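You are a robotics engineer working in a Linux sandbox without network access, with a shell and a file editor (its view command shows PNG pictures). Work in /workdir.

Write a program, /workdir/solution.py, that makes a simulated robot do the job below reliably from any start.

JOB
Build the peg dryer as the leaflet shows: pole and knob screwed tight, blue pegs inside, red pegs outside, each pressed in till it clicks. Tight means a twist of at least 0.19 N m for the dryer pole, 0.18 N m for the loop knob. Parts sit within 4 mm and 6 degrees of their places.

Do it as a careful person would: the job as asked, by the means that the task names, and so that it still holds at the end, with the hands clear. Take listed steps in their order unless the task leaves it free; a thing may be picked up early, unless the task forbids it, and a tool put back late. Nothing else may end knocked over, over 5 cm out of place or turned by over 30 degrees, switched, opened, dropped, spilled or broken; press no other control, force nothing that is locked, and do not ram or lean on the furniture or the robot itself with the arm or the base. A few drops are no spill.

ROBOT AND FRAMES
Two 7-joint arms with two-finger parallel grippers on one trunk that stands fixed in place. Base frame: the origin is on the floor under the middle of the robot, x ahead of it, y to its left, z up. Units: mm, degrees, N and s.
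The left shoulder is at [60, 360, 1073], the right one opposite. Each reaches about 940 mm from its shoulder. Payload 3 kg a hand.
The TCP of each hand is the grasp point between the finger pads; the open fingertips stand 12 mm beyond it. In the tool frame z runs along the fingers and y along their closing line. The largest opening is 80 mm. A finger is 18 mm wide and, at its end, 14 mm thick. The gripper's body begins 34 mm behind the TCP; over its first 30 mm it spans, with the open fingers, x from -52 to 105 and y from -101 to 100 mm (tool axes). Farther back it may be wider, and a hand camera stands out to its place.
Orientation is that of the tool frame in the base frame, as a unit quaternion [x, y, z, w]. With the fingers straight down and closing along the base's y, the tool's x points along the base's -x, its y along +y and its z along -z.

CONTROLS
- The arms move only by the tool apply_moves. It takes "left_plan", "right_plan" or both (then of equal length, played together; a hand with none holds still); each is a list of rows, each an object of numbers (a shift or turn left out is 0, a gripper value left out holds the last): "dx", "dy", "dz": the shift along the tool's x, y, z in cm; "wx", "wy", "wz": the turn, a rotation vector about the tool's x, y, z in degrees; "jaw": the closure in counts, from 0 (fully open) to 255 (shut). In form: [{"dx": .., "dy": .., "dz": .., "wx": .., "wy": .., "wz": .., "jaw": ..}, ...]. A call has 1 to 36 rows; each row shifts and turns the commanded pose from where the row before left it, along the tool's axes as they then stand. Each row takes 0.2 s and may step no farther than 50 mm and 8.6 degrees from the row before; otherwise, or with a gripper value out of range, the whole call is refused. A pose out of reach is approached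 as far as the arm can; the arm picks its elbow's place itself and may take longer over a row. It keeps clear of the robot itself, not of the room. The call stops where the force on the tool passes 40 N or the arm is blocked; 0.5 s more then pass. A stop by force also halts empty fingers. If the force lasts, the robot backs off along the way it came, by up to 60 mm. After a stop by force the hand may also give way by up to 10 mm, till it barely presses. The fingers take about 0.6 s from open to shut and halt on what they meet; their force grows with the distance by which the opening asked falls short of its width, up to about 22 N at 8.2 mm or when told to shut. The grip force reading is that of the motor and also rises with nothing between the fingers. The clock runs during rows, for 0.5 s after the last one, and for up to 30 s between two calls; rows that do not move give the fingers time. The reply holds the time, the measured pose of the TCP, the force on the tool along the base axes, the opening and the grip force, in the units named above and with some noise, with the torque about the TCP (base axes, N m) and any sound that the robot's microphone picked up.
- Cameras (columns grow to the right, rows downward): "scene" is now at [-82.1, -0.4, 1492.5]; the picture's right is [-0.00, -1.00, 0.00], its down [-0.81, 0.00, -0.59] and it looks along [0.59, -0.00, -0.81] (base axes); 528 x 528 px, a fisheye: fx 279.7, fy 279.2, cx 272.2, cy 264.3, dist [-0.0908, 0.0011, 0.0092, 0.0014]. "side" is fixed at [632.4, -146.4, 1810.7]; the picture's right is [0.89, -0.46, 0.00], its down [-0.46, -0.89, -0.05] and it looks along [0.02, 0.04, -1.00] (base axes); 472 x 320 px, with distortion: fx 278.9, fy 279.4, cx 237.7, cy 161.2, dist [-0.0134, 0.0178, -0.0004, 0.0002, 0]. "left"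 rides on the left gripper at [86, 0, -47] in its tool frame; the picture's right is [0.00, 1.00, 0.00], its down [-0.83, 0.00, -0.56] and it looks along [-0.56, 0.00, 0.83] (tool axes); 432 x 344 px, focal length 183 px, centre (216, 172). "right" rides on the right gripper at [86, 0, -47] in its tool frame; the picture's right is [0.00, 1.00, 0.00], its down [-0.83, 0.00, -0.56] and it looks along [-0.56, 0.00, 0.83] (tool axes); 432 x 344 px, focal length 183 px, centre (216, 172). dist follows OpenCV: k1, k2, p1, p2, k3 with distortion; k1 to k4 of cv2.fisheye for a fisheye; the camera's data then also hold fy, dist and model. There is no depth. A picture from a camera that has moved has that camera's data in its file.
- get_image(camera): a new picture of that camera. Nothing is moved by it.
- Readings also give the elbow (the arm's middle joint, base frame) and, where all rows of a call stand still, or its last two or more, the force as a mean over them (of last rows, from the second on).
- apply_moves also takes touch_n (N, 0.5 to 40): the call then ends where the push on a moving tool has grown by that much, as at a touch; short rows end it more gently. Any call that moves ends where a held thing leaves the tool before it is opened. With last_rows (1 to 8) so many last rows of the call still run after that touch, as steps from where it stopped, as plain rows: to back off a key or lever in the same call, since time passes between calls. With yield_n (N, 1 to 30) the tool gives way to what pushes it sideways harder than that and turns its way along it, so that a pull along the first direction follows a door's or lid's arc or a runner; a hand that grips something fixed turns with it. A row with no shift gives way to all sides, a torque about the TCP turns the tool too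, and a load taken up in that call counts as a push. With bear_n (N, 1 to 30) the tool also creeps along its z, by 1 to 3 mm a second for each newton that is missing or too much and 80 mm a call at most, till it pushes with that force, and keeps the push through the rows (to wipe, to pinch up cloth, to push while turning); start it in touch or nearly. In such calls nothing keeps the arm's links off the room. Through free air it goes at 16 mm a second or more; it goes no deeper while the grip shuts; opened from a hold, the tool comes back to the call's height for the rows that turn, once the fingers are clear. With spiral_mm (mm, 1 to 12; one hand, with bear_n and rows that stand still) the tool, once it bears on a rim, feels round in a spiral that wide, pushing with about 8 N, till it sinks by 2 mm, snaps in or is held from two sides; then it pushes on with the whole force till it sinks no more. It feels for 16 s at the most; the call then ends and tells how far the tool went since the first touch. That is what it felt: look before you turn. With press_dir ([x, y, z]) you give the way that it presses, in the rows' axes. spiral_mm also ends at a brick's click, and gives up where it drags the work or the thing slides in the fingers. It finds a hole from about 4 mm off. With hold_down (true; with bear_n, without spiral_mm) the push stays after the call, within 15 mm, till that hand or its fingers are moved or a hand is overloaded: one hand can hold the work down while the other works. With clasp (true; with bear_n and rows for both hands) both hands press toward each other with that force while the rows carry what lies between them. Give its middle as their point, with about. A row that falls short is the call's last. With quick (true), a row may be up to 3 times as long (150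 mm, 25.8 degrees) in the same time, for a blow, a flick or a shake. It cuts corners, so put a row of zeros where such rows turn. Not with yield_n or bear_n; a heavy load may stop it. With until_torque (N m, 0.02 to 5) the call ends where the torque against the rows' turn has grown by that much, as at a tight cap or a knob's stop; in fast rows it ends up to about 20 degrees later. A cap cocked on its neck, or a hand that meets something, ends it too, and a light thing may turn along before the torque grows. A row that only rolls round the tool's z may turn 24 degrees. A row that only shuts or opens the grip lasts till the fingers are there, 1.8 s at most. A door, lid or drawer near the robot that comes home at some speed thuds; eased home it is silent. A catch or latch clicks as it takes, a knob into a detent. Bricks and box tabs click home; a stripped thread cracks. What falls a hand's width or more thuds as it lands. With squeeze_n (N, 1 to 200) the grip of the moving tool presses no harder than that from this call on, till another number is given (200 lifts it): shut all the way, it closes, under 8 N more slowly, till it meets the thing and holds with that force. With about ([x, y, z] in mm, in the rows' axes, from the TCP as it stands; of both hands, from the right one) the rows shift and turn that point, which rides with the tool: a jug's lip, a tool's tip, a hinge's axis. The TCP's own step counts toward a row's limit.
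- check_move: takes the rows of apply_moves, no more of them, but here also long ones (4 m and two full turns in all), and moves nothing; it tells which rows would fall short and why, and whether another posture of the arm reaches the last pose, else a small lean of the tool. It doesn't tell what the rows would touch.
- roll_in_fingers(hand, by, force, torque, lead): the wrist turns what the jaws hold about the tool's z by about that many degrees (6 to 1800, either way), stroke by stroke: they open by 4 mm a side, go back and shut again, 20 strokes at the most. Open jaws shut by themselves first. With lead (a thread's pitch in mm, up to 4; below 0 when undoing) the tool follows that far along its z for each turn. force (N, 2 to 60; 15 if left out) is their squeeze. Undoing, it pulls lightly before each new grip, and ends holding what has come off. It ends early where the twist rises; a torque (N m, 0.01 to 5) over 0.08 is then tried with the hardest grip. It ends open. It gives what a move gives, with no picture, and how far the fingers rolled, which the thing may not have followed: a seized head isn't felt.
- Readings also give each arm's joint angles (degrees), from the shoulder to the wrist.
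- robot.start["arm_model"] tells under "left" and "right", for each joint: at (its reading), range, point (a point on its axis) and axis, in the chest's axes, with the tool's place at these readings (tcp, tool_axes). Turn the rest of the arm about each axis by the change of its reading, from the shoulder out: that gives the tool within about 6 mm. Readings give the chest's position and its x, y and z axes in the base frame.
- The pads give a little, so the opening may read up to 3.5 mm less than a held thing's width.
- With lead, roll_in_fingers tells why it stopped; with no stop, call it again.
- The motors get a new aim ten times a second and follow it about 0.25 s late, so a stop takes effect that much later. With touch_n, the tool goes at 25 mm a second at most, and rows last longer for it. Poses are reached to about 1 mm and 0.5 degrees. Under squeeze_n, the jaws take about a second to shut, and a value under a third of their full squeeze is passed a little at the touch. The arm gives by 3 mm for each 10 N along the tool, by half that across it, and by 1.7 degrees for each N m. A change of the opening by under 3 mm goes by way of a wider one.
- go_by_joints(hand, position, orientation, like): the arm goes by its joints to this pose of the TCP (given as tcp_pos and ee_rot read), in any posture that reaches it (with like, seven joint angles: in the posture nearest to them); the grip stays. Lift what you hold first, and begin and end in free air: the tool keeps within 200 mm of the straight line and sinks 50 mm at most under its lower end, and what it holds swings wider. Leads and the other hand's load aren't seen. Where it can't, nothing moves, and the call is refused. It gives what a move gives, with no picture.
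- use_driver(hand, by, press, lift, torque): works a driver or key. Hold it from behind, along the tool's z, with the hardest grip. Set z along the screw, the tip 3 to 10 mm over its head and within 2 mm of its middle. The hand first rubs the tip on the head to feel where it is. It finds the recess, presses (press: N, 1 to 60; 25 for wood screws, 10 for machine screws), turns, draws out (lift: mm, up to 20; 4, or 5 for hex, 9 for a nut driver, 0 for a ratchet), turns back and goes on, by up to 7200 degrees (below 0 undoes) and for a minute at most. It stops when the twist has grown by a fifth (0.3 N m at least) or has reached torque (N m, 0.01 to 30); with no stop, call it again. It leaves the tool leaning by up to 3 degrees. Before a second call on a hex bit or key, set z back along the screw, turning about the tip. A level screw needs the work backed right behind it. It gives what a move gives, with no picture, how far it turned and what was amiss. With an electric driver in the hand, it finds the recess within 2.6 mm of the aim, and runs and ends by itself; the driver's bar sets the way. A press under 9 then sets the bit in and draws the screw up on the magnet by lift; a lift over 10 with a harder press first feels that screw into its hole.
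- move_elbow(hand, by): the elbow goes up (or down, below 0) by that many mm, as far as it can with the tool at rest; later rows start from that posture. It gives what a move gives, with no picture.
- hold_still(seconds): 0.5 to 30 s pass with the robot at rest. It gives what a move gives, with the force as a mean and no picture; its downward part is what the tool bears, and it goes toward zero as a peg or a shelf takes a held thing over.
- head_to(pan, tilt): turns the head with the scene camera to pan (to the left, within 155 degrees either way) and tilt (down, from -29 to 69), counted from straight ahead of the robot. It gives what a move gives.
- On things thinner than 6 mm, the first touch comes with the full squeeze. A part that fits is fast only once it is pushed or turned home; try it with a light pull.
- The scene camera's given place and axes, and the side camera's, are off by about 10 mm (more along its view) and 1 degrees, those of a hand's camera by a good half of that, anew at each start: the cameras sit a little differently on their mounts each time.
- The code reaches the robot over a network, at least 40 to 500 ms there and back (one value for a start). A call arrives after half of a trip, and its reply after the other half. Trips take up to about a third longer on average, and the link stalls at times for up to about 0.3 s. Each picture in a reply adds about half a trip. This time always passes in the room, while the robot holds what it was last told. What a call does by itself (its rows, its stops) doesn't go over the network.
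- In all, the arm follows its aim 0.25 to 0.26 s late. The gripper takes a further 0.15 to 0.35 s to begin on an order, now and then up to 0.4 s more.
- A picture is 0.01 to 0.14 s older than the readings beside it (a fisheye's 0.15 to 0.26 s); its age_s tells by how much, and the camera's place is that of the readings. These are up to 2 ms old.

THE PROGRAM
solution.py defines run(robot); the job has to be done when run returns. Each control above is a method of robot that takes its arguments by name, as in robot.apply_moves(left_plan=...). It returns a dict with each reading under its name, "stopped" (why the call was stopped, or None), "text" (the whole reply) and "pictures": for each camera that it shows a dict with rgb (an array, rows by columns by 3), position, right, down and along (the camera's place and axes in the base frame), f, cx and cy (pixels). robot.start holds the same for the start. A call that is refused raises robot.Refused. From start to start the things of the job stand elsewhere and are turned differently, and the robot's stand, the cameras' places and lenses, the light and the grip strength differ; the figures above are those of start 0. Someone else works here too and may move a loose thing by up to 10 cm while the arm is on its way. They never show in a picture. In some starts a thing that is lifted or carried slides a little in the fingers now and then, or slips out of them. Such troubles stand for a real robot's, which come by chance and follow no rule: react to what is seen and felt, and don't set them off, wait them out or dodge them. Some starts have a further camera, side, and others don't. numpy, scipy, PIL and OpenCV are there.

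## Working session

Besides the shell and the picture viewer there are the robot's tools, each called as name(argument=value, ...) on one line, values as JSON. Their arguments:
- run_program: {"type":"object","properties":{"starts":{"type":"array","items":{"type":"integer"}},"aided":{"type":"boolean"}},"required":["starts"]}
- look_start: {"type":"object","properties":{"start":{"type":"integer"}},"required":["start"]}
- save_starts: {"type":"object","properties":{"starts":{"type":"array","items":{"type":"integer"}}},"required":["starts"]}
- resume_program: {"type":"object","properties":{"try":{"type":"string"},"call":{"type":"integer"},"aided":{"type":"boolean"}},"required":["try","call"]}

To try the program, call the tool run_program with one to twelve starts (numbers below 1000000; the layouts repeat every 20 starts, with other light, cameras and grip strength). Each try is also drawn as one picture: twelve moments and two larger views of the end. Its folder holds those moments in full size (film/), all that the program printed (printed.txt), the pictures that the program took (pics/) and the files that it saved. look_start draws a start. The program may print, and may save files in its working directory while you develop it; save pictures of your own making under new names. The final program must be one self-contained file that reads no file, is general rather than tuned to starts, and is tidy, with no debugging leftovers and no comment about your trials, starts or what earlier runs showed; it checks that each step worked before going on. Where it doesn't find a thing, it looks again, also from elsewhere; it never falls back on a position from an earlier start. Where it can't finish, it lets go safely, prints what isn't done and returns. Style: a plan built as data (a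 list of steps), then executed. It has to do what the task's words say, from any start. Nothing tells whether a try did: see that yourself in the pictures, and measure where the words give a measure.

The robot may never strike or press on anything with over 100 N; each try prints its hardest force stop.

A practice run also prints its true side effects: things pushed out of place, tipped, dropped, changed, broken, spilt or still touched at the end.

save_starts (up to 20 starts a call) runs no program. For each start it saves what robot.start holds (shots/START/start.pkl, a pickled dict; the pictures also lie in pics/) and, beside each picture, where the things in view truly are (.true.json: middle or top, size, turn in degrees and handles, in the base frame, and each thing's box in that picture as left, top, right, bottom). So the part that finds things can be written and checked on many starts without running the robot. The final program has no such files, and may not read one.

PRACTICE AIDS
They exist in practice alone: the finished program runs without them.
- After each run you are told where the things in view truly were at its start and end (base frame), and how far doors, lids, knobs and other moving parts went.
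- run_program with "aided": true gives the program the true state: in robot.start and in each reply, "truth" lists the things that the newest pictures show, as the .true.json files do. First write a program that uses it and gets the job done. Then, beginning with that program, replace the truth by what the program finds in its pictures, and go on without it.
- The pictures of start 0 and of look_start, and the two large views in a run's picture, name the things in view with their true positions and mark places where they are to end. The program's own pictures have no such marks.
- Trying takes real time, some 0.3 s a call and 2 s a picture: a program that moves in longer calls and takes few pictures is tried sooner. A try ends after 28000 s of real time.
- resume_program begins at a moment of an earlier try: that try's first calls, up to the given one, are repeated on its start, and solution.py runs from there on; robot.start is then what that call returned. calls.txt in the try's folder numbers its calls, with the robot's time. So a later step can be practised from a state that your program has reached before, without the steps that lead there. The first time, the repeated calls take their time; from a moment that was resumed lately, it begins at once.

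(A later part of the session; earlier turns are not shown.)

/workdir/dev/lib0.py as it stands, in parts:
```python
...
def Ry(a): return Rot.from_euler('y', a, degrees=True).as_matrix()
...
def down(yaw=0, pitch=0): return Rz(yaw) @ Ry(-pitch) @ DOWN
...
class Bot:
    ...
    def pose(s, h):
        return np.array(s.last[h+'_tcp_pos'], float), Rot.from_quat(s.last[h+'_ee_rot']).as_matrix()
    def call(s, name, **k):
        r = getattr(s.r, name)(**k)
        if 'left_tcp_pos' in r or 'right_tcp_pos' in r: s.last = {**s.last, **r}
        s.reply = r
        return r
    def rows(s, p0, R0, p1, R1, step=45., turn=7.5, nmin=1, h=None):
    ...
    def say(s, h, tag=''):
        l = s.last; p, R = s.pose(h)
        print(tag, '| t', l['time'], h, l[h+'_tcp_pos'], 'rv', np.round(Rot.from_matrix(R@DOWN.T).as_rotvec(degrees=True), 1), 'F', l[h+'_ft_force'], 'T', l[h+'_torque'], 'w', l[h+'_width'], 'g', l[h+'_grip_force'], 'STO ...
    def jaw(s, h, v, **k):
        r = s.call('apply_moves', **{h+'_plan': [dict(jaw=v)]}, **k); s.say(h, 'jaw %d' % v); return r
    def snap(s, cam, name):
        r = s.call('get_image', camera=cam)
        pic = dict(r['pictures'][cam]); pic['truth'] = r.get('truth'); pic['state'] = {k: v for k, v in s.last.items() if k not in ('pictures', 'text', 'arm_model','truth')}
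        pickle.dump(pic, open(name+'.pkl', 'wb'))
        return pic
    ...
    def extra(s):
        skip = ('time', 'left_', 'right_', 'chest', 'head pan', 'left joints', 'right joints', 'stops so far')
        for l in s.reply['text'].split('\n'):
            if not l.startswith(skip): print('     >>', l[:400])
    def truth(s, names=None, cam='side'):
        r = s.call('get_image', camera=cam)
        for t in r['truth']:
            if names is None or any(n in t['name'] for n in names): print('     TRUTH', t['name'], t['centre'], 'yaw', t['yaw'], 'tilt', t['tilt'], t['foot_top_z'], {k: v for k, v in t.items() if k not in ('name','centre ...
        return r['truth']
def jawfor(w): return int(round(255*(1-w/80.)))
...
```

```bash
cd /workdir; ls runs; paste <(cut -c1-90 runs/015_start6/printed.txt) <(cut -c28-90 runs/016_start4/printed.txt) | expand -t 8
```

```text
002_start1
003_start0
004_start1
005_start4
006_start6
007_start6
008_start6
009_start6
010_start6
011_start6
012_start6
013_start6
014_start6
015_start4
015_start6
left far                    1.6 [-0.4 -0.  -1.3] [-0.11  0.02 -0.06]    
left over                   2.6 [-0.8  0.1 -0.7] [ 0.02  0.11 -0.06]    
left hold                   4.8 [-0.8 -0.4 -0.8] [-0.11  0.02 -0.06]    
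left 30 in 1                5.6 [ 0.4 -0.6 -0.4] [-0.11  0.02 -0.06]    
left hold                   7.8 [ 0.3 -0.6 -0.6] [-0.11  0.02 -0.06]    
left 6 in 1                 8.6 [ 0.7  0.4 -0.3] [-0.13 -0.1  -0.06]    
left 6 in 3                 9.8 [ 0.6  0.2 -0.8] [-0.11  0.02 -0.06]    
left 3 in 2                 10.9 [-0.2  0.2  0.1] [-0.11  0.02 -0.06]   
left 3 in 2                 11.9 [-0.5  0.1 -0.2] [-0.11  0.02 -0.06]   
left 3 in 2, side .7        12.9 [ 0.3 -0.2  0.5] [-0.13 -0.1  -0.06]   
left 3 in 2                 13.9 [ 0.1 -0.3 -0.4] [-0.11  0.02 -0.06]   
left 3 in 2, x .7           15.0 [-0.4 -0.2  0.2] [-0.11  0.02 -0.06]   
left 3 in 2, y .7           16.0 [-0.6  0.2 -0.5] [-0.11  0.02 -0.06]   
left 10 in 3 touch          17.2 [-0.6 -0.  -0.4] [-0.11  0.02 -0.06]   
left 10 in 3 touch          18.5 [-0.6  0.2  0.5] [-0.11  0.02 -0.06]   
left far                    20.7 [ 0.1 -0.9  0.1] [-0.11  0.02 -0.06]   
left over                   21.7 [ 0.2 -0.8  0.4] [ 0.02  0.11 -0.06]   
left hold                   23.8 [ 0.1 -0.8  0.4] [-0.11  0.02 -0.06]   
left 30 in 1                25.4 [ 0.2 -1.1  0.5] [-0.11  0.02 -0.06]   
left hold                   27.5 [ 0.2 -1.1  0.6] [-0.11  0.02 -0.06]   
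left 6 in 1                 28.4 [-0.2 -1.1  0.8] [-0.11  0.02 -0.06]   
left 6 in 3                 29.6 [ 0.2 -0.7  0.4] [-0.11  0.02 -0.06]   
left 3 in 2                 30.6 [ 0.1 -0.4 -0.5] [-0.11  0.02 -0.06]   
left 3 in 2                 31.7 [-0.3 -0.3 -0.1] [-0.11  0.02 -0.06]   
left 3 in 2, side .7        32.7 [-0.1 -0.5 -0.4] [-0.11  0.02 -0.06]   
left 3 in 2                 33.7 [0.1 0.7 0.4] [-0.13 -0.1  -0.06]      
left 3 in 2, x .7           34.8 [0.6 0.4 0.2] [-0.11  0.02 -0.06]      
left 3 in 2, y .7           35.8 [ 0.3 -0.2  0.3] [-0.11  0.02 -0.06]   
left 10 in 3 touch          37.1 [ 0.3 -0.3  0. ] [-0.11  0.02 -0.06]   
left 10 in 3 touch          38.3 [-0.4 -0.1  0.5] [-0.11  0.02 -0.06]   
left far                    39.7 [-0.2 -0.3  0.3] [-0.15 -0.21 -0.06]   
left over                   40.7 [-0.2 -0.4 -0.7] [ 0.02  0.11 -0.06]   
left hold                   42.9 [-0.3 -0.1 -0.8] [-0.11  0.02 -0.06]   
left 30 in 1                43.7 [-0.6 -0.3  0.1] [-0.13 -0.1  -0.06]   
left hold                   45.8 [-0.5 -0.2 -0.6] [-0.11  0.02 -0.06]   
left 6 in 1                 46.6 [-0.4 -0.1 -1.2] [-0.11  0.02 -0.06]   
left 6 in 3                 47.9 [-0.4 -0.1  0. ] [-0.11  0.02 -0.06]   
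left 3 in 2                 48.9 [-0.4 -0.2  0.4] [-0.11  0.02 -0.06]   
left 3 in 2                 49.9 [-0.1 -0.  -0.3] [-0.13 -0.1  -0.06]   
left 3 in 2, side .7        51.0 [-0.5  0.6  0.3] [-0.13 -0.1  -0.06]   
left 3 in 2                 52.0 [ 0.2  0.6 -0.5] [-0.11  0.02 -0.06]   
left 3 in 2, x .7           53.0 [ 0.   0.6 -0.5] [-0.11  0.02 -0.06]   
left 3 in 2, y .7           54.1 [-0.1 -0.6 -0.4] [-0.11  0.02 -0.06]   
left 10 in 3 touch          55.3 [-0.4 -0.5  0.1] [-0.13 -0.1  -0.06]   
left 10 in 3 touch          56.5 [-0.1 -0.2  0.6] [-0.11  0.02 -0.06]   
left home                   59.7 [-0.1 -2.4  0.8] [ 0.    0.11 -0.11]   
right far                    62.2 [-0.   0.4 -0.1] [0.14 0.21 0.26]     
right over                   63.2 [1.5 0.  0. ] [-0.06  0.1   0.  ]     
right hold                   65.4 [ 1.2  0.2 -0.4] [0. 0. 0.]   
right 30 in 1                66.2 [ 0.3  0.5 -0.4] [-0.1  -0.06  0.  ]  
right hold                   68.3 [ 0.1  0.2 -1.2] [0. 0. 0.]   
right 6 in 1                 69.2 [ 0.3  0.4 -1.3] [-0.1  -0.06  0.  ]  
right 6 in 3                 70.4 [ 0.6  0.1 -0.1] [0. 0. 0.]   
right 3 in 2                 71.4 [ 0.2  0.2 -1.2] [0. 0. 0.]   
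right 3 in 2                 72.5 [ 0.3  0.4 -0.4] [0. 0. 0.]   
right 3 in 2, side .7        73.5 [ 0.3 -0.3 -0.5] [0. 0. 0.]   
right 3 in 2                 74.5 [ 0.4  0.  -0.3] [0. 0. 0.]   
right 3 in 2, x .7           75.5 [ 0.6 -0.2 -0.8] [0. 0. 0.]   
right 3 in 2, y .7           76.6 [-0.3 -0.3  0.1] [0. 0. 0.]   
right 10 in 3 touch          77.8 [-0.2  0.1  0.1] [0. 0. 0.]   
right 10 in 3 touch          79.0 [-0.4  0.4 -0.6] [0. 0. 0.]   
right far                    80.5 [-0.4  0.8 -0.6] [ 0.11 -0.2   0.  ]  
right over                   81.5 [-0.6 -0.4 -0.1] [-0.21  0.14  0.  ]  
right hold                   83.6 [-0.4 -0.5 -0.2] [0. 0. 0.]   
right 30 in 1                84.5 [-0.5 -0.8  1. ] [-0.1  -0.06  0.  ]  
right hold                   86.6 [-0.4 -1.1  0.6] [0. 0. 0.]   
right 6 in 1                 87.4 [-0.3 -1.   0.5] [0. 0. 0.]   
right 6 in 3                 88.7 [-0.  -0.4 -0.3] [0. 0. 0.]   
right 3 in 2                 89.7 [0.6 0.7 0.2] [0. 0. 0.]      
right 3 in 2                 90.7 [-0.   0.4 -0.6] [0. 0. 0.]   
right 3 in 2, side .7        91.7 [ 0.6 -0.5 -0.4] [0. 0. 0.]   
right 3 in 2                 92.8 [ 0.1  0.3 -0.2] [-0.1  -0.06  0.  ]  
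right 3 in 2, x .7           93.8 [-0.1  0.7  0.1] [0. 0. 0.]   
right 3 in 2, y .7           94.8 [-0.  -0.  -0.6] [0. 0. 0.]   
right 10 in 3 touch          96.0 [ 0.1 -0.   0.1] [0. 0. 0.]   
right 10 in 3 touch          97.3 [ 0.2 -0.1 -0.2] [0. 0. 0.]   
right far                    98.5 [-0.1 -0.1 -0.4] [ 0.06 -0.1   0.  ]  
right over                   99.5 [-0.1  0.3 -0.1] [-0.06  0.1   0.  ]  
right hold                   101.7 [-0.3  0.9 -0.8] [0. 0. 0.]  
right 30 in 1                102.5 [0.2 0.3 0. ] [-0.1  -0.06  0.  ]    
right hold                   104.7 [ 0.3  0.2 -0.5] [0. 0. 0.]  
right 6 in 1                 105.5 [ 0.6  0.3 -0.1] [0. 0. 0.]  
right 6 in 3                 106.7 [0.3 0.2 0. ] [0. 0. 0.]     
right 3 in 2                 107.8 [ 0.5  0.2 -0.2] [0. 0. 0.]  
right 3 in 2                 108.8 [0.6 0.5 0.1] [0. 0. 0.]     
right 3 in 2, side .7        109.8 [-0.2  0.1 -0.5] [0. 0. 0.]  
right 3 in 2                 110.8 [0. 0. 0.] [0. 0. 0.]        
right 3 in 2, x .7           111.9 [0.2 0.  0.4] [0. 0. 0.]     
right 3 in 2, y .7           112.9 [0.3 0.4 0.5] [0. 0. 0.]     
right 10 in 3 touch          114.2 [ 0.5  0.3 -0.3] [0. 0. 0.]  
right 10 in 3 touch          115.5 [-0.4  0.5  0.3] [0. 0. 0.]  
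right home                   118.1 [-0.2  0.3 -0.7] [ 0.   -0.11 -0.34] cut: runs/016_start4/printed.txt: No such file or directory
```

```bash
cd /workdir; cat > dev/e13.py <<'E'
class H:
    def __init__(s,b,h): s.b=b; s.h=h; s.cp,s.cR=b.pose(h)
    def mv(s,p,R=None,step=45.,jaw=None,tag=None,**k):
        b=s.b; R=s.cR if R is None else R; pts=np.atleast_2d(np.array(p,float)); rows=[]; p0=s.cp; R0=s.cR
        for q in pts: rows+=b.rows(p0,R0,q,R,step,h=s.h); p0=q; R0=R
        if jaw is not None: rows[0]['jaw']=jaw
        for i in range(0,len(rows),36):
            r=b.call('apply_moves',**{s.h+'_plan':rows[i:i+36]},**k)
            if r['stopped']: break
        m,M=b.pose(s.h)
        if r['stopped']:
            if 'line' in r['stopped']:
                d=p0-s.cp; d/=np.linalg.norm(d); s.cp=s.cp+d*((m-s.cp)@d)
            else: s.cp,s.cR=m,M
        else:
            s.cp=p0+0.15*(m-p0)*(np.linalg.norm(m-p0)<2); s.cR=R
        if tag or r['stopped'] or 'reach' in r['text'] or 'sound' in r['text']: b.say(s.h,'%s %s'%(tag,np.round(p0,1))); b.extra()
        return r
    def sync(s): s.cp,s.cR=s.b.pose(s.h)
    def z(s): return s.b.pose(s.h)[0][2]
    def insert(s,xy,zrim,zend,touch=3):
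        offs=[(0,0),(0,0),(.8,0),(-.8,0),(0,.8),(0,-.8),(1,1),(-1,-1),(1,-1),(-1,1),(1.6,0),(-1.6,0),(0,1.6),(0,-1.6)]
        for k,o in enumerate(offs):
            q=xy+np.array(o); s.mv([*q,max(zrim,s.z() if k else 0)+2],step=6)
            s.mv([*q,zend],step=3,touch_n=touch,tag='insert %d'%k)
            if s.z()<zrim-3: return True
        return False
def T(b,name,cam='side'):
    r=b.call('get_image',camera=cam); return [t for t in r['truth'] if name in t['name']]
def run(robot):
    b = Bot(robot); h = 'left'; L=H(b,h); Rr=H(b,'right'); bias=np.array([.3,.8])
    def centre(): return np.array(T(b,'dryer pole')[0]['centre'][:2])+bias
    C=centre(); A=-18
    L.mv([*C,1002],down(A)); L.mv([*C,990]); L.insert(C,977,930); b.jaw(h,0); L.mv([*C,990]); b.snap(h,'hubK')
    b.truth(['hub','pole'])
    for i,a in enumerate((A,A-180,A-90,A+90)):
        L.mv([700,279,1010],down(-90),jaw=jawfor(38))
        def nxt(): return sorted([t for t in T(b,'arm') if t['centre'][2]<800],key=lambda t:t['centre'][0])[0]
        q=nxt()
        if q['centre'][0]>840:
            R=Ry(-15)@down(-90); g=np.array([*(q['centre'][:2]+bias+[0,18]),779.])
            L.mv(g-R[:,2]*60,R,jaw=jawfor(48)); b.snap(h,'leanA'); L.mv([g-R[:,2]*15,g],step=15,tag='lean'); b.jaw(h,255)
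            L.mv([g+[0,0,4],g+[-73,0,4],g+[-73,0,0.5]],step=20); b.jaw(h,jawfor(48)); L.mv(g+[-73,0,0]-R[:,2]*50); L.mv([700,279,900],down(-90),jaw=jawfor(38)); q=nxt()
        print(q); y=q['yaw']; u=np.array([np.cos(np.radians(y)),np.sin(np.radians(y))])
        g=np.array([*(q['centre'][:2]+bias-18*u),778.])
        L.mv(g+[0,0,60],down(y)); b.snap(h,'arm%dA'%i); L.mv([g+[0,0,15],g],step=15,tag='pick')
        b.jaw(h,255); L.mv(g+[0,0,60]); b.snap(h,'arm%dE'%i); L.mv([g[0]-40,g[1],1020])
        hub=T(b,'hub')[0]; a=a+(hub['yaw']-a+45)%90-45; C=centre()
        u=np.array([np.cos(np.radians(a)),np.sin(np.radians(a))])
        L.mv([*(C+u*55),1020],down(a)); b.snap(h,'arm%dF'%i); L.mv([*(C+u*55),968],step=25); b.snap(h,'arm%dH'%i)
        L.insert(C+u*55,959,938); b.truth(['hub','arm']); b.snap(h,'arm%dI'%i)
        b.jaw(h,jawfor(38)); L.mv([*(C+u*55),1012]); b.truth(['hub','arm']); b.snap(h,'arm%dK'%i)
    g=np.array([*(T(b,'disc')[0]['centre'][:2]+bias),762.5]); Y=-20
    L.mv([630,241,1010],down(Y),jaw=0); L.mv(g+[0,0,60]); b.snap(h,'discA'); L.mv([g+[0,0,15],g],step=15); b.jaw(h,255); b.snap(h,'discC')
    L.mv([630,241,1010]); C=centre(); L.mv([*(C+[15,-5]),1020]); b.snap(h,'discD'); L.mv([*C,988],step=20); b.snap(h,'discF')
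    L.insert(C,966.5,955); b.truth(['hub','arm','disc']); b.snap(h,'discG'); b.jaw(h,0); L.mv([*C,1010]); b.truth(['hub','arm','disc']); b.snap(h,'discH')
    g=np.array([*(T(b,'knob')[0]['centre'][:2]+bias),764]); Y=75
    L.mv([630,331,1010],down(Y),jaw=jawfor(50)); L.mv(g+[0,0,70]); b.snap(h,'knobA'); L.mv([g+[0,0,35],g],step=15); b.jaw(h,255); b.snap(h,'knobD')
    L.mv([630,331,1020]); C=centre(); L.mv([*C,1020]); b.snap(h,'knobE'); L.mv([*C,990],step=15); b.snap(h,'knobG'); b.truth(['knob','pole'])
    L.insert(C,983,965); b.truth(['knob','pole'])
    for i in range(8):
        r=b.call('apply_moves',left_plan=[dict(wz=20.,dz=0.125*20/360)]*14,until_torque=0.08); b.say(h,'turn'); b.extra(); b.truth(['knob'])
        if r['stopped']: break
        b.jaw(h,jawfor(42)); b.call('apply_moves',left_plan=[dict(wz=-20.)]*14); b.jaw(h,255)
    for i in range(10):
        b.call('apply_moves',left_plan=[dict(wz=2.)]); b.say(h,'tight'); b.extra()
        if i%2: b.truth(['knob','dryer pole','foot','hub'])
    b.jaw(h,jawfor(50)); L.sync(); L.mv([*C,1050]); b.snap(h,'knobH'); b.truth(); L.mv([550,350,1050],down(0))
    h='right'; bias=np.zeros(2); C=centre()
    Rr.mv([620,-150,1080],down(20)); b.snap(h,'cross0')
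    for i,(g,rad,k) in enumerate((([622,-352],73,0),([667,-352],119,1),([667,-307],119,3))):
        arms=sorted(T(b,'arm'),key=lambda t:(t['yaw']-A+45)%360); t=arms[k]; a=t['yaw']; u=np.array([np.cos(np.radians(a)),np.sin(np.radians(a))]); P=np.array(t['centre'][:2])+u*(rad-73)
        Rr.mv([*g,1000],down(45),jaw=jawfor(34)); Rr.mv([*g,880]); b.snap(h,'peg%dA'%i); Rr.mv([[*g,840],[*g,826.5]],step=15,tag='pick'); b.jaw(h,255); b.snap(h,'peg%dB'%i)
        Rr.mv([*g,900],step=15); b.snap(h,'peg%dC'%i); Rr.mv([*g,1080])
        Y=(a+180+30)%360-30 if rad==73 else (a+180+45)%360-45
        Y={0:72,1:72,3:72}[k] if rad==119 else 72
        Rr.mv([*P,1080],down(Y)); b.snap(h,'peg%dD'%i); Rr.mv([*P,1020],step=20); b.snap(h,'peg%dE'%i)
        Rr.insert(P,1012,955,touch=3); b.snap(h,'peg%dF'%i); b.truth(['peg'])
        for j in range(14):
            r=Rr.mv(Rr.cp-[0,0,1.],tag='press'); print('   ',{k:v for k,v in r.items() if 'sound' in k or 'heard' in k})
            if b.last['right_ft_force'][2]>17 or 'click' in r['text']: break
        b.truth(['peg','foot','hub']); b.snap(h,'peg%dG'%i); b.jaw(h,jawfor(34)); Rr.mv([*P,1040]); b.snap(h,'peg%dH'%i); b.truth(['peg','foot','hub']); Rr.mv([*P,1080])
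E
cat dev/lib0.py dev/e13.py > solution.py
```

```text
(no output)
```

resume_program(try="runs/012_start6", call=218, aided=true)

```text
start 6: the program ran to its end; ended at 642 s after 372 calls; force stops 0; side effects: none; picture: runs/016_start6/film.png
truly, at the start (base frame, mm): weighted foot middle [760.0, -20.0, 767.0], turned -90.0 degrees; drip dish middle [820.0, -245.0, 758.0], turned -90.0 degrees; square hub middle [630.0, 145.0, 760.0], turned -90.0 degrees; lock disc middle [630.0, 240.0, 753.0], turned -90.0 degrees; dryer arm middle [717.0, 260.0, 766.0], turned -90.0 degrees; dryer arm middle [769.0, 260.0, 766.0], turned -90.0 degrees; dryer arm middle [821.0, 260.0, 766.0], turned -90.0 degrees; dryer arm middle [873.0, 260.0, 766.0], turned -90.0 degrees; dryer pole middle [830.0, -395.0, 855.0], turned -90.0 degrees; loop knob middle [630.0, 330.0, 770.0], turned -90.0 degrees; fork peg middle [622.0, -352.0, 790.0], turned -90.0 degrees; fork peg middle [667.0, -352.0, 790.0], turned -90.0 degrees; fork peg middle [622.0, -262.0, 790.0], turned -90.0 degrees; fork peg middle [667.0, -217.0, 790.0], turned -90.0 degrees; fork peg middle [622.0, -307.0, 790.0], turned -90.0 degrees; fork peg middle [667.0, -307.0, 790.0], turned -90.0 degrees
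truly, at the end (base frame, mm): weighted foot middle [665.0, -30.0, 767.0], turned -93.0 degrees; drip dish middle [664.0, -30.0, 772.0], turned -94.0 degrees; square hub middle [664.0, -29.0, 922.0], turned -109.0 degrees; lock disc middle [664.0, -30.0, 949.0], turned -59.0 degrees; dryer arm middle [734.0, -53.0, 931.0], turned -19.0 degrees; dryer arm middle [595.0, -5.0, 931.0], turned 161.0 degrees; dryer arm middle [640.0, -98.0, 930.0], turned -109.0 degrees; dryer arm middle [687.0, 40.0, 931.0], turned 72.0 degrees; dryer pole middle [665.0, -30.0, 870.0], turned 122.0 degrees; loop knob middle [665.0, -30.0, 975.0], turned -104.0 degrees; fork peg middle [734.0, -53.0, 924.0], turned -63.0 degrees; fork peg middle [656.0, 208.0, 757.0], turned 109.0 degrees; fork peg middle [622.0, -262.0, 790.0], turned -90.0 degrees; fork peg middle [667.0, -217.0, 790.0], turned -90.0 degrees; fork peg middle [622.0, -307.0, 790.0], turned -90.0 degrees; fork peg middle [625.0, -141.0, 924.0], turned -63.0 degrees
-1.9, -2.7, 6.0] T [0.07, 0.06, 0.02] w 18.7 g 23.7 
    {}
press [ 624.3 -142.2  953.3] | t 632.3 right [621.6, -148.3, 957.7] rv [ 0.  -0.1 71.6] F [-0.3, -1.9, 7.7] T [0.08, 0.04, 0.0] w 18.7 g 24.1 
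    {}
press [ 624.3 -142.2  952.3] | t 633.1 right [621.6, -148.3, 957.6] rv [ 0.  -0.2 71.6] F [-3.0, -3.0, 8.7] T [0.09, 0.04, 0.0] w 18.7 g 23.8 
    {}
press [ 624.3 -142.2  951.3] | t 633.9 right [622.0, -148.4, 957.4] rv [ 0.  -0.2 71.7] F [-3.6, -3.6, 11.9] T [0.09, 0.05, 0.06] w 18.7 g 23.8 
    {}
press [ 624.3 -142.2  950.3] | t 634.8 right [622.0, -148.4, 957.3] rv [ 0.  -0.4 71.7] F [-1.0, -3.7, 13.4] T [0.07, 0.04, 0.06] w 18.7 g 23.2 
    {}
press [ 624.3 -142.2  949.3] | t 635.6 right [622.3, -148.1, 957.5] rv [ 0.  -0.4 71.8] F [-4.7, -4.5, 15.3] T [0.09, 0.1, 0.07] w 18.7 g 23.9 
    {}
press [ 624.3 -142.2  948.3] | t 636.5 right [622.4, -148.1, 957.5] rv [-0.1 -0.5 71.8] F [-2.3, -4.9, 15.5] T [0.06, 0.02, 0.08] w 18.7 g 24.6 
    {}
press [ 624.3 -142.2  947.3] | t 637.3 right [622.5, -148.1, 957.4] rv [-0.1 -0.6 71.8] F [-3.3, -4.0, 17.1] T [0.09, 0.05, 0.13] w 18.7 g 24.3 
    {}
     TRUTH weighted foot [665.0, -30.0, 767.0] yaw -93.0 tilt 0 [749.0, 785.0] {}
     TRUTH square hub [664.0, -30.0, 922.0] yaw -109.0 tilt 0 [911.0, 933.0] {}
     TRUTH fork peg [734.0, -53.0, 924.0] yaw -63.0 tilt 0 [891.0, 957.0] {}
     TRUTH fork peg [656.0, 208.0, 757.0] yaw 109.0 tilt 84 [741.0, 772.0] {}
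     TRUTH fork peg [622.0, -262.0, 790.0] yaw -90.0 tilt 0 [757.0, 823.0] {}
     TRUTH fork peg [667.0, -217.0, 790.0] yaw -90.0 tilt 0 [757.0, 823.0] {}
     TRUTH fork peg [622.0, -307.0, 790.0] yaw -90.0 tilt 0 [757.0, 823.0] {}
     TRUTH fork peg [625.0, -141.0, 921.0] yaw -63.0 tilt 1 [888.0, 955.0] {}
jaw 147 | t 639.7 right [622.2, -148.1, 958.5] rv [-0.1 -0.5 71.8] F [-0.1, 0.0, -0.2] T [-0.01, 0.03, 0.05] w 34.0 g 0.1 
     TRUTH weighted foot [665.0, -30.0, 767.0] yaw -93.0 tilt 0 [749.0, 785.0] {}
     TRUTH square hub [664.0, -29.0, 922.0] yaw -109.0 tilt 0 [911.0, 933.0] {}
     TRUTH fork peg [734.0, -53.0, 924.0] yaw -63.0 tilt 0 [891.0, 957.0] {}
     TRUTH fork peg [656.0, 208.0, 757.0] yaw 109.0 tilt 84 [741.0, 772.0] {}
     TRUTH fork peg [622.0, -262.0, 790.0] yaw -90.0 tilt 0 [757.0, 823.0] {}
     TRUTH fork peg [667.0, -217.0, 790.0] yaw -90.0 tilt 0 [757.0, 823.0] {}
     TRUTH fork peg [622.0, -307.0, 790.0] yaw -90.0 tilt 0 [757.0, 823.0] {}
     TRUTH fork peg [625.0, -141.0, 924.0] yaw -63.0 tilt 0 [891.0, 957.0] {}
```

```bash
cd /workdir; cut -c1-190 runs/016_start6/printed.txt | grep -v "766.0\]\|790.0\]\|pole block\|stopped in row .* changed" | head -150
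```

```text
insert 0 [665.3 -30.2 930. ] | t 250.2 left [665.6, -30.8, 935.5] rv [ -0.2  -0.1 -18.1] F [-0.1, -0.2, 0.5] T [0.06, 0.01, 0.0] w 55.5 g 24.2 STOP
jaw 0 | t 251.4 left [665.6, -30.8, 935.5] rv [ -0.2  -0.1 -18.1] F [-1.3, 0.6, -0.5] T [0.03, 0.0, 0.02] w 79.7 g 0.1 
     TRUTH square hub [665.0, -31.0, 922.0] yaw -108.0 tilt 0 [911.0, 933.0] {}
     TRUTH dryer pole [665.0, -31.0, 870.0] yaw 123.0 tilt 0 [771.0, 968.0] {}
pick [717.3 278.8 778. ] | t 258.9 left [719.0, 277.6, 777.9] rv [ -0.   -0.5 -90.1] F [-0.2, -0.3, 0.3] T [0.02, 0.02, 0.01] w 38.0 g 0.0 
jaw 255 | t 260.1 left [719.0, 277.7, 776.7] rv [ -0.   -0.5 -90.1] F [-0.4, 0.3, 0.3] T [-0.01, 0.01, 0.02] w 21.5 g 24.6 
insert 0 [717.6 -47.2 938. ] | t 271.1 left [717.6, -47.9, 940.5] rv [  0.   -0.2 -18.5] F [-0.1, -0.6, -0.2] T [-0.02, 0.01, -0.02] w 21.5 g 24.4 STOP
     TRUTH square hub [665.0, -31.0, 922.0] yaw -108.0 tilt 0 [911.0, 933.0] {}
     TRUTH dryer arm [734.0, -54.0, 930.0] yaw -19.0 tilt 0 [916.0, 945.0] {}
jaw 134 | t 272.8 left [717.6, -47.9, 940.4] rv [  0.   -0.2 -18.5] F [-0.8, 0.4, 0.6] T [0.01, 0.01, -0.01] w 38.7 g 0.0 
     TRUTH square hub [665.0, -31.0, 923.0] yaw -108.0 tilt 3 [910.0, 936.0] {}
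     TRUTH dryer arm [735.0, -53.0, 925.0] yaw -18.0 tilt 7 [903.0, 946.0] {}
pick [769.3 278.8 778. ] | t 280.4 left [770.4, 277.7, 777.3] rv [ -0.1  -0.3 -90.4] F [-0.7, 0.1, 0.1] T [0.0, 0.02, 0.01] w 38.7 g 0.0 
jaw 255 | t 281.7 left [770.4, 277.9, 777.1] rv [ -0.1  -0.3 -90.4] F [0.2, -0.2, -0.2] T [0.02, 0.03, 0.01] w 21.5 g 24.0 
insert 0 [613.  -13.2 938. ] | t 293.7 left [613.3, -13.7, 941.1] rv [ -0.2   0.2 162.1] F [0.2, 0.1, -0.3] T [-0.03, 0.01, -0.02] w 21.5 g 23.8 STOP
     TRUTH square hub [665.0, -31.0, 922.0] yaw -108.0 tilt 0 [911.0, 933.0] {}
     TRUTH dryer arm [735.0, -53.0, 928.0] yaw -18.0 tilt 3 [910.0, 946.0] {}
     TRUTH dryer arm [596.0, -8.0, 930.0] yaw 162.0 tilt 0 [916.0, 945.0] {}
jaw 134 | t 295.1 left [613.3, -13.7, 941.1] rv [ -0.2   0.2 162.1] F [-0.3, 0.4, -0.1] T [0.03, -0.01, 0.0] w 38.6 g 0.1 
     TRUTH square hub [665.0, -31.0, 922.0] yaw -108.0 tilt 0 [911.0, 933.0] {}
     TRUTH dryer arm [735.0, -53.0, 928.0] yaw -18.0 tilt 3 [910.0, 946.0] {}
     TRUTH dryer arm [596.0, -8.0, 928.0] yaw 162.0 tilt 3 [910.0, 946.0] {}
pick [821.3 278.8 778. ] | t 303.8 left [822.5, 276.9, 779.5] rv [ -0.   -0.4 -90.3] F [-0.3, 1.1, -0.1] T [-0.02, -0.01, 0.0] w 38.6 g 0.1 
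jaw 255 | t 305.1 left [822.6, 276.7, 778.7] rv [ -0.   -0.4 -90.3] F [-0.7, 0.8, -0.5] T [0.0, 0.01, 0.0] w 21.5 g 23.7 
insert 0 [648.3 -82.5 938. ] | t 314.8 left [647.8, -83.4, 958.8] rv [-0.000e+00 -1.000e-01 -1.083e+02] F [0.0, -0.4, -0.5] T [-0.02, 0.02, -0.01] w 21.5 g 24.2 STOP
insert 1 [648.3 -82.5 938. ] | t 317.9 left [647.4, -82.7, 942.9] rv [-0.000e+00 -1.000e-01 -1.084e+02] F [-0.9, 0.0, 0.7] T [-0.01, -0.01, -0.02] w 21.5 g 23.8 STOP
     TRUTH square hub [666.0, -30.0, 922.0] yaw -109.0 tilt 0 [911.0, 933.0] {}
     TRUTH dryer arm [735.0, -54.0, 928.0] yaw -19.0 tilt 3 [910.0, 946.0] {}
     TRUTH dryer arm [596.0, -7.0, 928.0] yaw 161.0 tilt 3 [910.0, 946.0] {}
     TRUTH dryer arm [642.0, -99.0, 931.0] yaw -109.0 tilt 0 [916.0, 945.0] {}
jaw 134 | t 319.5 left [647.4, -82.7, 942.8] rv [-0.000e+00 -1.000e-01 -1.083e+02] F [-0.6, 0.8, 0.1] T [0.01, -0.02, 0.01] w 38.3 g 0.1 
     TRUTH square hub [666.0, -30.0, 922.0] yaw -109.0 tilt 0 [911.0, 933.0] {}
     TRUTH dryer arm [735.0, -54.0, 928.0] yaw -19.0 tilt 3 [910.0, 946.0] {}
     TRUTH dryer arm [596.0, -7.0, 928.0] yaw 161.0 tilt 3 [910.0, 946.0] {}
     TRUTH dryer arm [642.0, -99.0, 928.0] yaw -109.0 tilt 3 [910.0, 946.0] {}
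lean [873.3 278.8 779. ] | t 327.4 left [874.6, 277.7, 779.6] rv [ 11.9 -12.  -89.7] F [-0.3, -0.4, 0.3] T [-0.01, 0.0, 0.05] w 48.5 g 0.1 
jaw 255 | t 328.9 left [874.6, 277.9, 779.4] rv [ 11.9 -12.  -89.7] F [-0.5, -0.4, 0.4] T [-0.01, -0.01, 0.01] w 23.3 g 24.4 
jaw 102 | t 331.9 left [800.7, 277.6, 779.3] rv [ 11.9 -12.  -89.7] F [0.4, -0.8, 0.5] T [-0.01, 0.0, 0.01] w 47.9 g 0.0 
pick [802.6 278.8 778. ] | t 338.1 left [803.8, 279.4, 778.6] rv [  0.1  -0.1 -91.1] F [0.4, -0.3, 0.9] T [0.01, 0.0, -0.02] w 38.0 g 0.0 
jaw 255 | t 340.1 left [804.1, 278.4, 779.0] rv [ -0.   -0.1 -91.1] F [0.3, -0.2, 0.0] T [0.02, 0.01, 0.0] w 21.6 g 23.9 
insert 0 [683.2  21.8 938. ] | t 352.4 left [682.5, 22.8, 959.9] rv [-0.1 -0.1 70.8] F [0.3, 0.1, 0.9] T [-0.03, 0.02, 0.04] w 21.6 g 24.0 STOP
insert 1 [683.2  21.8 938. ] | t 354.4 left [682.6, 21.9, 959.3] rv [-0.1  0.  70.8] F [0.4, -1.6, 0.7] T [-0.04, 0.03, 0.01] w 21.6 g 24.1 STOP
insert 2 [684.   21.8 938. ] | t 356.5 left [684.0, 22.0, 959.8] rv [-0.1 -0.1 70.8] F [-0.2, 0.9, 1.0] T [-0.02, 0.01, -0.01] w 21.6 g 24.0 STOP
insert 3 [682.4  21.8 938. ] | t 358.6 left [682.1, 21.0, 958.3] rv [-0.1 -0.1 70.9] F [0.1, -1.2, -0.5] T [-0.02, 0.01, 0.04] w 21.6 g 24.3 STOP
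insert 4 [683.2  22.6 938. ] | t 360.6 left [683.5, 22.5, 960.0] rv [-0.1 -0.1 70.8] F [1.1, -0.6, -0.1] T [-0.02, 0.01, 0.0] w 21.6 g 24.0 STOP
insert 5 [683.2  21.  938. ] | t 362.7 left [683.3, 20.4, 958.1] rv [-0.1 -0.1 70.8] F [-0.8, -1.1, -0.6] T [-0.02, -0.04, 0.02] w 21.6 g 23.9 STOP
insert 6 [684.2  22.8 938. ] | t 364.7 left [684.5, 23.3, 959.9] rv [-0.1  0.  70.8] F [-0.2, -0.5, 0.8] T [0.03, -0.01, 0.01] w 21.6 g 23.8 STOP
insert 7 [682.2  20.8 938. ] | t 367.9 left [682.1, 20.6, 943.0] rv [-0.1  0.  70.8] F [0.2, 0.3, 0.3] T [0.0, 0.02, 0.01] w 21.6 g 23.6 STOP
     TRUTH square hub [665.0, -30.0, 922.0] yaw -109.0 tilt 0 [911.0, 933.0] {}
     TRUTH dryer arm [734.0, -53.0, 928.0] yaw -19.0 tilt 3 [910.0, 946.0] {}
     TRUTH dryer arm [595.0, -6.0, 928.0] yaw 161.0 tilt 3 [910.0, 946.0] {}
     TRUTH dryer arm [641.0, -99.0, 928.0] yaw -109.0 tilt 3 [910.0, 946.0] {}
     TRUTH dryer arm [689.0, 39.0, 930.0] yaw 70.0 tilt 0 [916.0, 945.0] {}
jaw 134 | t 369.5 left [682.1, 20.6, 943.0] rv [-0.1  0.  70.8] F [-0.2, -0.3, 0.4] T [-0.03, 0.02, 0.0] w 38.4 g 0.1 
     TRUTH square hub [665.0, -30.0, 922.0] yaw -109.0 tilt 0 [911.0, 933.0] {}
     TRUTH dryer arm [734.0, -53.0, 928.0] yaw -19.0 tilt 3 [910.0, 946.0] {}
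     TRUTH dryer arm [595.0, -6.0, 928.0] yaw 161.0 tilt 3 [910.0, 946.0] {}
     TRUTH dryer arm [641.0, -99.0, 928.0] yaw -109.0 tilt 3 [910.0, 946.0] {}
     TRUTH dryer arm [688.0, 39.0, 928.0] yaw 71.0 tilt 3 [910.0, 946.0] {}
jaw 255 | t 379.8 left [631.3, 241.1, 762.3] rv [ -0.1  -0.2 -20.3] F [-1.1, 0.5, 0.0] T [0.02, -0.03, 0.04] w 52.3 g 24.2 
insert 0 [665.3 -30.2 955. ] | t 388.3 left [664.5, -30.0, 963.5] rv [ -0.1  -0.2 -20.3] F [0.3, -0.2, 0.2] T [-0.01, -0.01, 0.0] w 52.3 g 24.0 STOP
insert 1 [665.3 -30.2 955. ] | t 390.7 left [665.1, -30.2, 962.1] rv [ -0.1  -0.2 -20.3] F [1.0, -2.0, -1.1] T [-0.03, 0.0, -0.04] w 52.3 g 24.0 STOP
     TRUTH square hub [665.0, -30.0, 922.0] yaw -109.0 tilt 0 [911.0, 933.0] {}
     TRUTH lock disc [664.0, -30.0, 954.0] yaw -90.0 tilt 1 [949.0, 958.0] {}
     TRUTH dryer arm [734.0, -53.0, 928.0] yaw -19.0 tilt 3 [910.0, 946.0] {}
     TRUTH dryer arm [595.0, -6.0, 928.0] yaw 161.0 tilt 3 [910.0, 946.0] {}
     TRUTH dryer arm [641.0, -99.0, 928.0] yaw -109.0 tilt 3 [910.0, 946.0] {}
     TRUTH dryer arm [688.0, 40.0, 928.0] yaw 71.0 tilt 3 [910.0, 946.0] {}
jaw 0 | t 392.3 left [664.1, -29.1, 963.2] rv [ -0.1  -0.2 -20.3] F [0.5, 0.3, -0.6] T [0.0, 0.02, 0.0] w 80.1 g 0.1 
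     TRUTH square hub [665.0, -30.0, 922.0] yaw -109.0 tilt 0 [911.0, 933.0] {}
     TRUTH lock disc [665.0, -31.0, 950.0] yaw -94.0 tilt 0 [946.0, 955.0] {}
     TRUTH dryer arm [734.0, -53.0, 928.0] yaw -19.0 tilt 3 [910.0, 946.0] {}
     TRUTH dryer arm [595.0, -6.0, 928.0] yaw 161.0 tilt 3 [910.0, 946.0] {}
     TRUTH dryer arm [641.0, -99.0, 928.0] yaw -109.0 tilt 3 [910.0, 946.0] {}
     TRUTH dryer arm [688.0, 39.0, 928.0] yaw 71.0 tilt 3 [910.0, 946.0] {}
jaw 255 | t 402.4 left [632.1, 331.8, 764.5] rv [-0.2  0.  74.7] F [0.0, 0.0, 0.1] T [-0.06, -0.01, 0.0] w 28.6 g 24.2 
     TRUTH dryer pole [665.0, -31.0, 870.0] yaw 123.0 tilt 0 [771.0, 968.0] {}
     TRUTH loop knob [663.0, -32.0, 997.0] yaw -91.0 tilt 1 [976.0, 1019.0] {}
insert 0 [665.3 -30.2 965. ] | t 410.9 left [665.3, -30.0, 981.8] rv [-0.2  0.  74.7] F [-0.4, 0.4, -0.3] T [0.02, -0.02, -0.03] w 28.6 g 24.3 STOP
insert 1 [665.3 -30.2 965. ] | t 413.1 left [664.8, -29.7, 981.6] rv [-0.2  0.  74.7] F [1.2, 0.6, 0.3] T [0.01, -0.03, -0.01] w 28.6 g 24.4 STOP
insert 2 [666.1 -30.2 965. ] | t 415.2 left [665.3, -30.0, 982.2] rv [-0.2  0.  74.7] F [0.0, -0.2, 0.5] T [-0.01, 0.05, 0.0] w 28.6 g 24.2 STOP
insert 3 [664.5 -30.2 965. ] | t 417.3 left [664.0, -29.9, 982.2] rv [-0.2  0.  74.7] F [-0.6, 0.4, 0.9] T [-0.02, -0.03, 0.02] w 28.6 g 24.0 STOP
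insert 4 [665.3 -29.4 965. ] | t 419.7 left [665.3, -28.6, 976.7] rv [-0.1  0.  74.7] F [0.1, 0.9, -0.5] T [0.01, 0.06, -0.04] w 28.6 g 24.0 STOP
     TRUTH dryer pole [665.0, -31.0, 870.0] yaw 123.0 tilt 0 [771.0, 968.0] {}
     TRUTH loop knob [665.0, -31.0, 983.0] yaw -90.0 tilt 0 [961.0, 1004.0] {}
turn | t 423.8 left [663.4, -29.9, 976.1] rv [  0.    0.  154.6] F [-5.6, 0.2, 1.1] T [-0.03, 0.01, -0.03] w 28.6 g 24.6 
     TRUTH loop knob [666.0, -31.0, 982.0] yaw -11.0 tilt 0 [961.0, 1003.0] {}
jaw 121 | t 426.1 left [663.0, -29.7, 975.9] rv [ -0.2  -0.2 154.7] F [1.0, -0.1, -0.2] T [0.02, 0.0, -0.01] w 41.7 g 0.0 
jaw 255 | t 431.2 left [664.6, -29.9, 975.0] rv [-0.1  0.  74.9] F [1.1, -0.2, -0.3] T [-0.02, 0.05, -0.01] w 29.6 g 24.0 
turn | t 434.8 left [664.1, -29.9, 974.1] rv [  0.    0.2 154.3] F [-2.7, -3.7, -0.6] T [-0.01, 0.01, 0.02] w 29.6 g 24.0 
     TRUTH loop knob [665.0, -30.0, 981.0] yaw 69.0 tilt 0 [959.0, 1002.0] {}
jaw 121 | t 436.2 left [665.3, -28.7, 974.2] rv [  0.    0.  154.8] F [0.9, -0.2, 0.0] T [0.03, 0.01, 0.04] w 42.5 g 0.1 
jaw 255 | t 441.4 left [665.1, -29.5, 973.8] rv [-0.4 -0.1 74.9] F [-0.7, 0.2, 0.1] T [-0.01, -0.02, 0.01] w 29.5 g 23.8 
turn | t 444.8 left [663.8, -29.9, 972.9] rv [ -0.2   0.  154.5] F [-3.1, -2.6, -0.2] T [0.03, 0.01, 0.01] w 29.5 g 23.9 
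     TRUTH loop knob [665.0, -30.0, 980.0] yaw 149.0 tilt 0 [959.0, 1001.0] {}
jaw 121 | t 446.3 left [665.0, -28.8, 972.9] rv [ -0.3   0.  154.9] F [0.1, 0.2, -1.1] T [0.03, 0.0, 0.03] w 42.3 g 0.2 
jaw 255 | t 451.5 left [664.7, -29.7, 973.1] rv [-0.1 -0.1 74.9] F [-1.0, 0.2, -0.1] T [0.05, 0.0, 0.03] w 28.4 g 24.4 
turn | t 454.9 left [663.8, -29.8, 972.0] rv [  0.   -0.2 154.3] F [-2.3, -0.9, 0.7] T [-0.01, 0.03, -0.03] w 28.4 g 24.4 
     TRUTH loop knob [665.0, -30.0, 979.0] yaw -132.0 tilt 0 [958.0, 1000.0] {}
jaw 121 | t 456.1 left [665.2, -28.8, 970.8] rv [  0.   -0.2 154.7] F [0.8, 0.1, 0.2] T [-0.03, -0.01, -0.02] w 42.7 g 0.0 
jaw 255 | t 461.3 left [664.9, -29.4, 971.9] rv [-0.2  0.  74.9] F [0.2, 0.4, -0.4] T [0.05, -0.02, -0.02] w 28.7 g 24.3 
turn | t 464.8 left [663.6, -29.6, 970.8] rv [ -0.3  -0.2 154.5] F [-2.6, -1.9, 2.1] T [-0.01, 0.01, 0.03] w 28.7 g 24.1 
     TRUTH loop knob [665.0, -30.0, 978.0] yaw -52.0 tilt 0 [957.0, 999.0] {}
jaw 121 | t 466.3 left [664.7, -28.7, 969.7] rv [ -0.3  -0.2 154.5] F [0.0, 0.4, 0.0] T [-0.01, -0.02, 0.04] w 42.7 g 0.0 
jaw 255 | t 470.9 left [664.8, -28.8, 970.0] rv [-0.2  0.  74.9] F [0.6, 0.2, 0.1] T [0.01, 0.02, -0.02] w 29.0 g 23.6 
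turn | t 474.4 left [663.5, -29.7, 969.3] rv [  0.   -0.2 154.3] F [-4.5, 1.1, 1.9] T [0.06, -0.08, 0.03] w 29.0 g 23.6 
     TRUTH loop knob [665.0, -30.0, 977.0] yaw 27.0 tilt 0 [956.0, 998.0] {}
jaw 121 | t 475.8 left [664.8, -29.0, 968.7] rv [  0.   -0.2 154.9] F [-0.6, -0.6, -0.5] T [0.02, -0.02, 0.06] w 42.0 g 0.1 
jaw 255 | t 481.0 left [664.8, -29.3, 968.4] rv [-0.4 -0.1 74.8] F [-0.2, 0.7, 0.6] T [0.01, 0.03, -0.02] w 29.5 g 23.5 
turn | t 484.8 left [663.7, -29.6, 967.3] rv [ -0.2   0.  154.6] F [-3.0, -1.5, 1.8] T [-0.02, 0.04, -0.02] w 29.5 g 24.0 
     TRUTH loop knob [665.0, -30.0, 976.0] yaw 107.0 tilt 0 [955.0, 997.0] {}
jaw 121 | t 486.2 left [665.1, -28.8, 967.0] rv [ -0.2   0.  154.5] F [0.2, -0.3, -0.4] T [0.01, -0.01, -0.01] w 42.5 g 0.1 
jaw 255 | t 490.9 left [664.8, -29.2, 967.1] rv [-0.2 -0.2 74.8] F [0.3, 0.6, -0.2] T [-0.01, 0.03, 0.02] w 28.9 g 24.1 
turn | t 494.6 left [664.3, -30.8, 966.4] rv [-1.000e-01 -0.000e+00 -1.159e+02] F [0.5, -1.3, 0.2] T [-0.02, 0.06, 0.03] w 28.9 g 24.0 STOP
     >> stopped in row 11 (left hand): the torque grew by the amount asked; the commanded pose is now the measured one
     TRUTH loop knob [664.0, -30.0, 975.0] yaw -84.0 tilt 0 [954.0, 997.0] {}
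tight | t 495.6 left [664.3, -30.9, 966.4] rv [-3.000e-01  1.000e-01 -1.177e+02] F [0.2, -1.0, -0.4] T [0.06, -0.01, 0.08] w 28.9 g 23.8 
tight | t 496.4 left [664.2, -30.9, 966.4] rv [-1.0e-01  1.0e-01 -1.2e+02] F [0.5, -0.3, 0.1] T [0.02, -0.02, 0.07] w 28.9 g 24.6 
     TRUTH weighted foot [665.0, -30.0, 767.0] yaw -93.0 tilt 0 [749.0, 785.0] {}
     TRUTH square hub [664.0, -29.0, 922.0] yaw -109.0 tilt 0 [911.0, 933.0] {}
     TRUTH dryer pole [665.0, -30.0, 870.0] yaw 122.0 tilt 0 [771.0, 968.0] {}
     TRUTH loop knob [665.0, -30.0, 975.0] yaw -88.0 tilt 0 [954.0, 997.0] {}
tight | t 497.4 left [664.2, -31.0, 966.4] rv [-3.000e-01  1.000e-01 -1.219e+02] F [-0.2, -0.3, -0.2] T [0.02, -0.02, 0.07] w 28.9 g 23.8 
tight | t 498.3 left [664.2, -31.0, 966.4] rv [-3.000e-01  1.000e-01 -1.238e+02] F [-0.2, 0.7, 0.3] T [-0.02, 0.01, 0.13] w 28.9 g 24.2 
     TRUTH weighted foot [665.0, -30.0, 767.0] yaw -93.0 tilt 0 [749.0, 785.0] {}
     TRUTH square hub [664.0, -29.0, 922.0] yaw -109.0 tilt 0 [911.0, 933.0] {}
     TRUTH dryer pole [665.0, -30.0, 870.0] yaw 122.0 tilt 0 [771.0, 968.0] {}
     TRUTH loop knob [665.0, -30.0, 975.0] yaw -92.0 tilt 0 [954.0, 996.0] {}
tight | t 499.3 left [664.2, -30.9, 966.4] rv [-3.000e-01  1.000e-01 -1.259e+02] F [0.0, 0.4, 0.5] T [-0.02, -0.03, 0.07] w 28.9 g 24.3 
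tight | t 500.1 left [664.2, -30.9, 966.4] rv [-3.000e-01  1.000e-01 -1.279e+02] F [-0.2, -0.8, 0.1] T [0.01, 0.0, 0.11] w 28.9 g 24.2 
     TRUTH weighted foot [665.0, -30.0, 767.0] yaw -93.0 tilt 0 [749.0, 785.0] {}
     TRUTH square hub [664.0, -29.0, 922.0] yaw -109.0 tilt 0 [911.0, 933.0] {}
     TRUTH dryer pole [665.0, -30.0, 870.0] yaw 122.0 tilt 0 [771.0, 968.0] {}
     TRUTH loop knob [665.0, -30.0, 975.0] yaw -96.0 tilt 0 [954.0, 996.0] {}
tight | t 501.1 left [664.2, -30.8, 966.4] rv [-1.000e-01  1.000e-01 -1.299e+02] F [-0.4, 0.0, 0.3] T [0.02, 0.02, 0.13] w 28.9 g 24.1 
tight | t 502.0 left [664.1, -30.8, 966.4] rv [-3.000e-01  1.000e-01 -1.318e+02] F [-0.7, -0.3, 0.3] T [0.01, 0.01, 0.16] w 28.9 g 24.0 
     TRUTH weighted foot [665.0, -30.0, 767.0] yaw -93.0 tilt 0 [749.0, 785.0] {}
     TRUTH square hub [664.0, -29.0, 922.0] yaw -109.0 tilt 0 [911.0, 933.0] {}
     TRUTH dryer pole [665.0, -30.0, 870.0] yaw 122.0 tilt 0 [771.0, 968.0] {}
     TRUTH loop knob [665.0, -30.0, 975.0] yaw -100.0 tilt 0 [954.0, 996.0] {}
tight | t 503.0 left [664.1, -30.9, 966.3] rv [-1.000e-01  1.000e-01 -1.338e+02] F [0.3, 0.5, -0.3] T [0.04, 0.03, 0.21] w 28.9 g 23.8 
tight | t 503.8 left [664.0, -30.9, 966.3] rv [-1.000e-01  3.000e-01 -1.358e+02] F [0.3, 0.1, 0.5] T [0.01, 0.02, 0.16] w 28.9 g 24.8 
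     TRUTH weighted foot [665.0, -30.0, 767.0] yaw -93.0 tilt 0 [749.0, 785.0] {}
     TRUTH square hub [664.0, -29.0, 922.0] yaw -109.0 tilt 0 [911.0, 933.0] {}
     TRUTH dryer pole [665.0, -30.0, 870.0] yaw 122.0 tilt 0 [771.0, 968.0] {}
     TRUTH loop knob [665.0, -30.0, 975.0] yaw -104.0 tilt 0 [954.0, 996.0] {}
jaw 96 | t 505.2 left [664.0, -30.9, 966.3] rv [-1.000e-01  1.000e-01 -1.363e+02] F [-0.9, 0.3, 0.5] T [-0.06, 0.0, 0.02] w 50.0 g 0.1 
     TRUTH weighted foot [665.0, -30.0, 767.0] yaw -93.0 tilt 0 [749.0, 785.0] {}
     TRUTH drip dish [664.0, -30.0, 772.0] yaw -94.0 tilt 0 [763.0, 781.0] {}
     TRUTH square hub [664.0, -29.0, 922.0] yaw -109.0 tilt 0 [911.0, 933.0] {}
```

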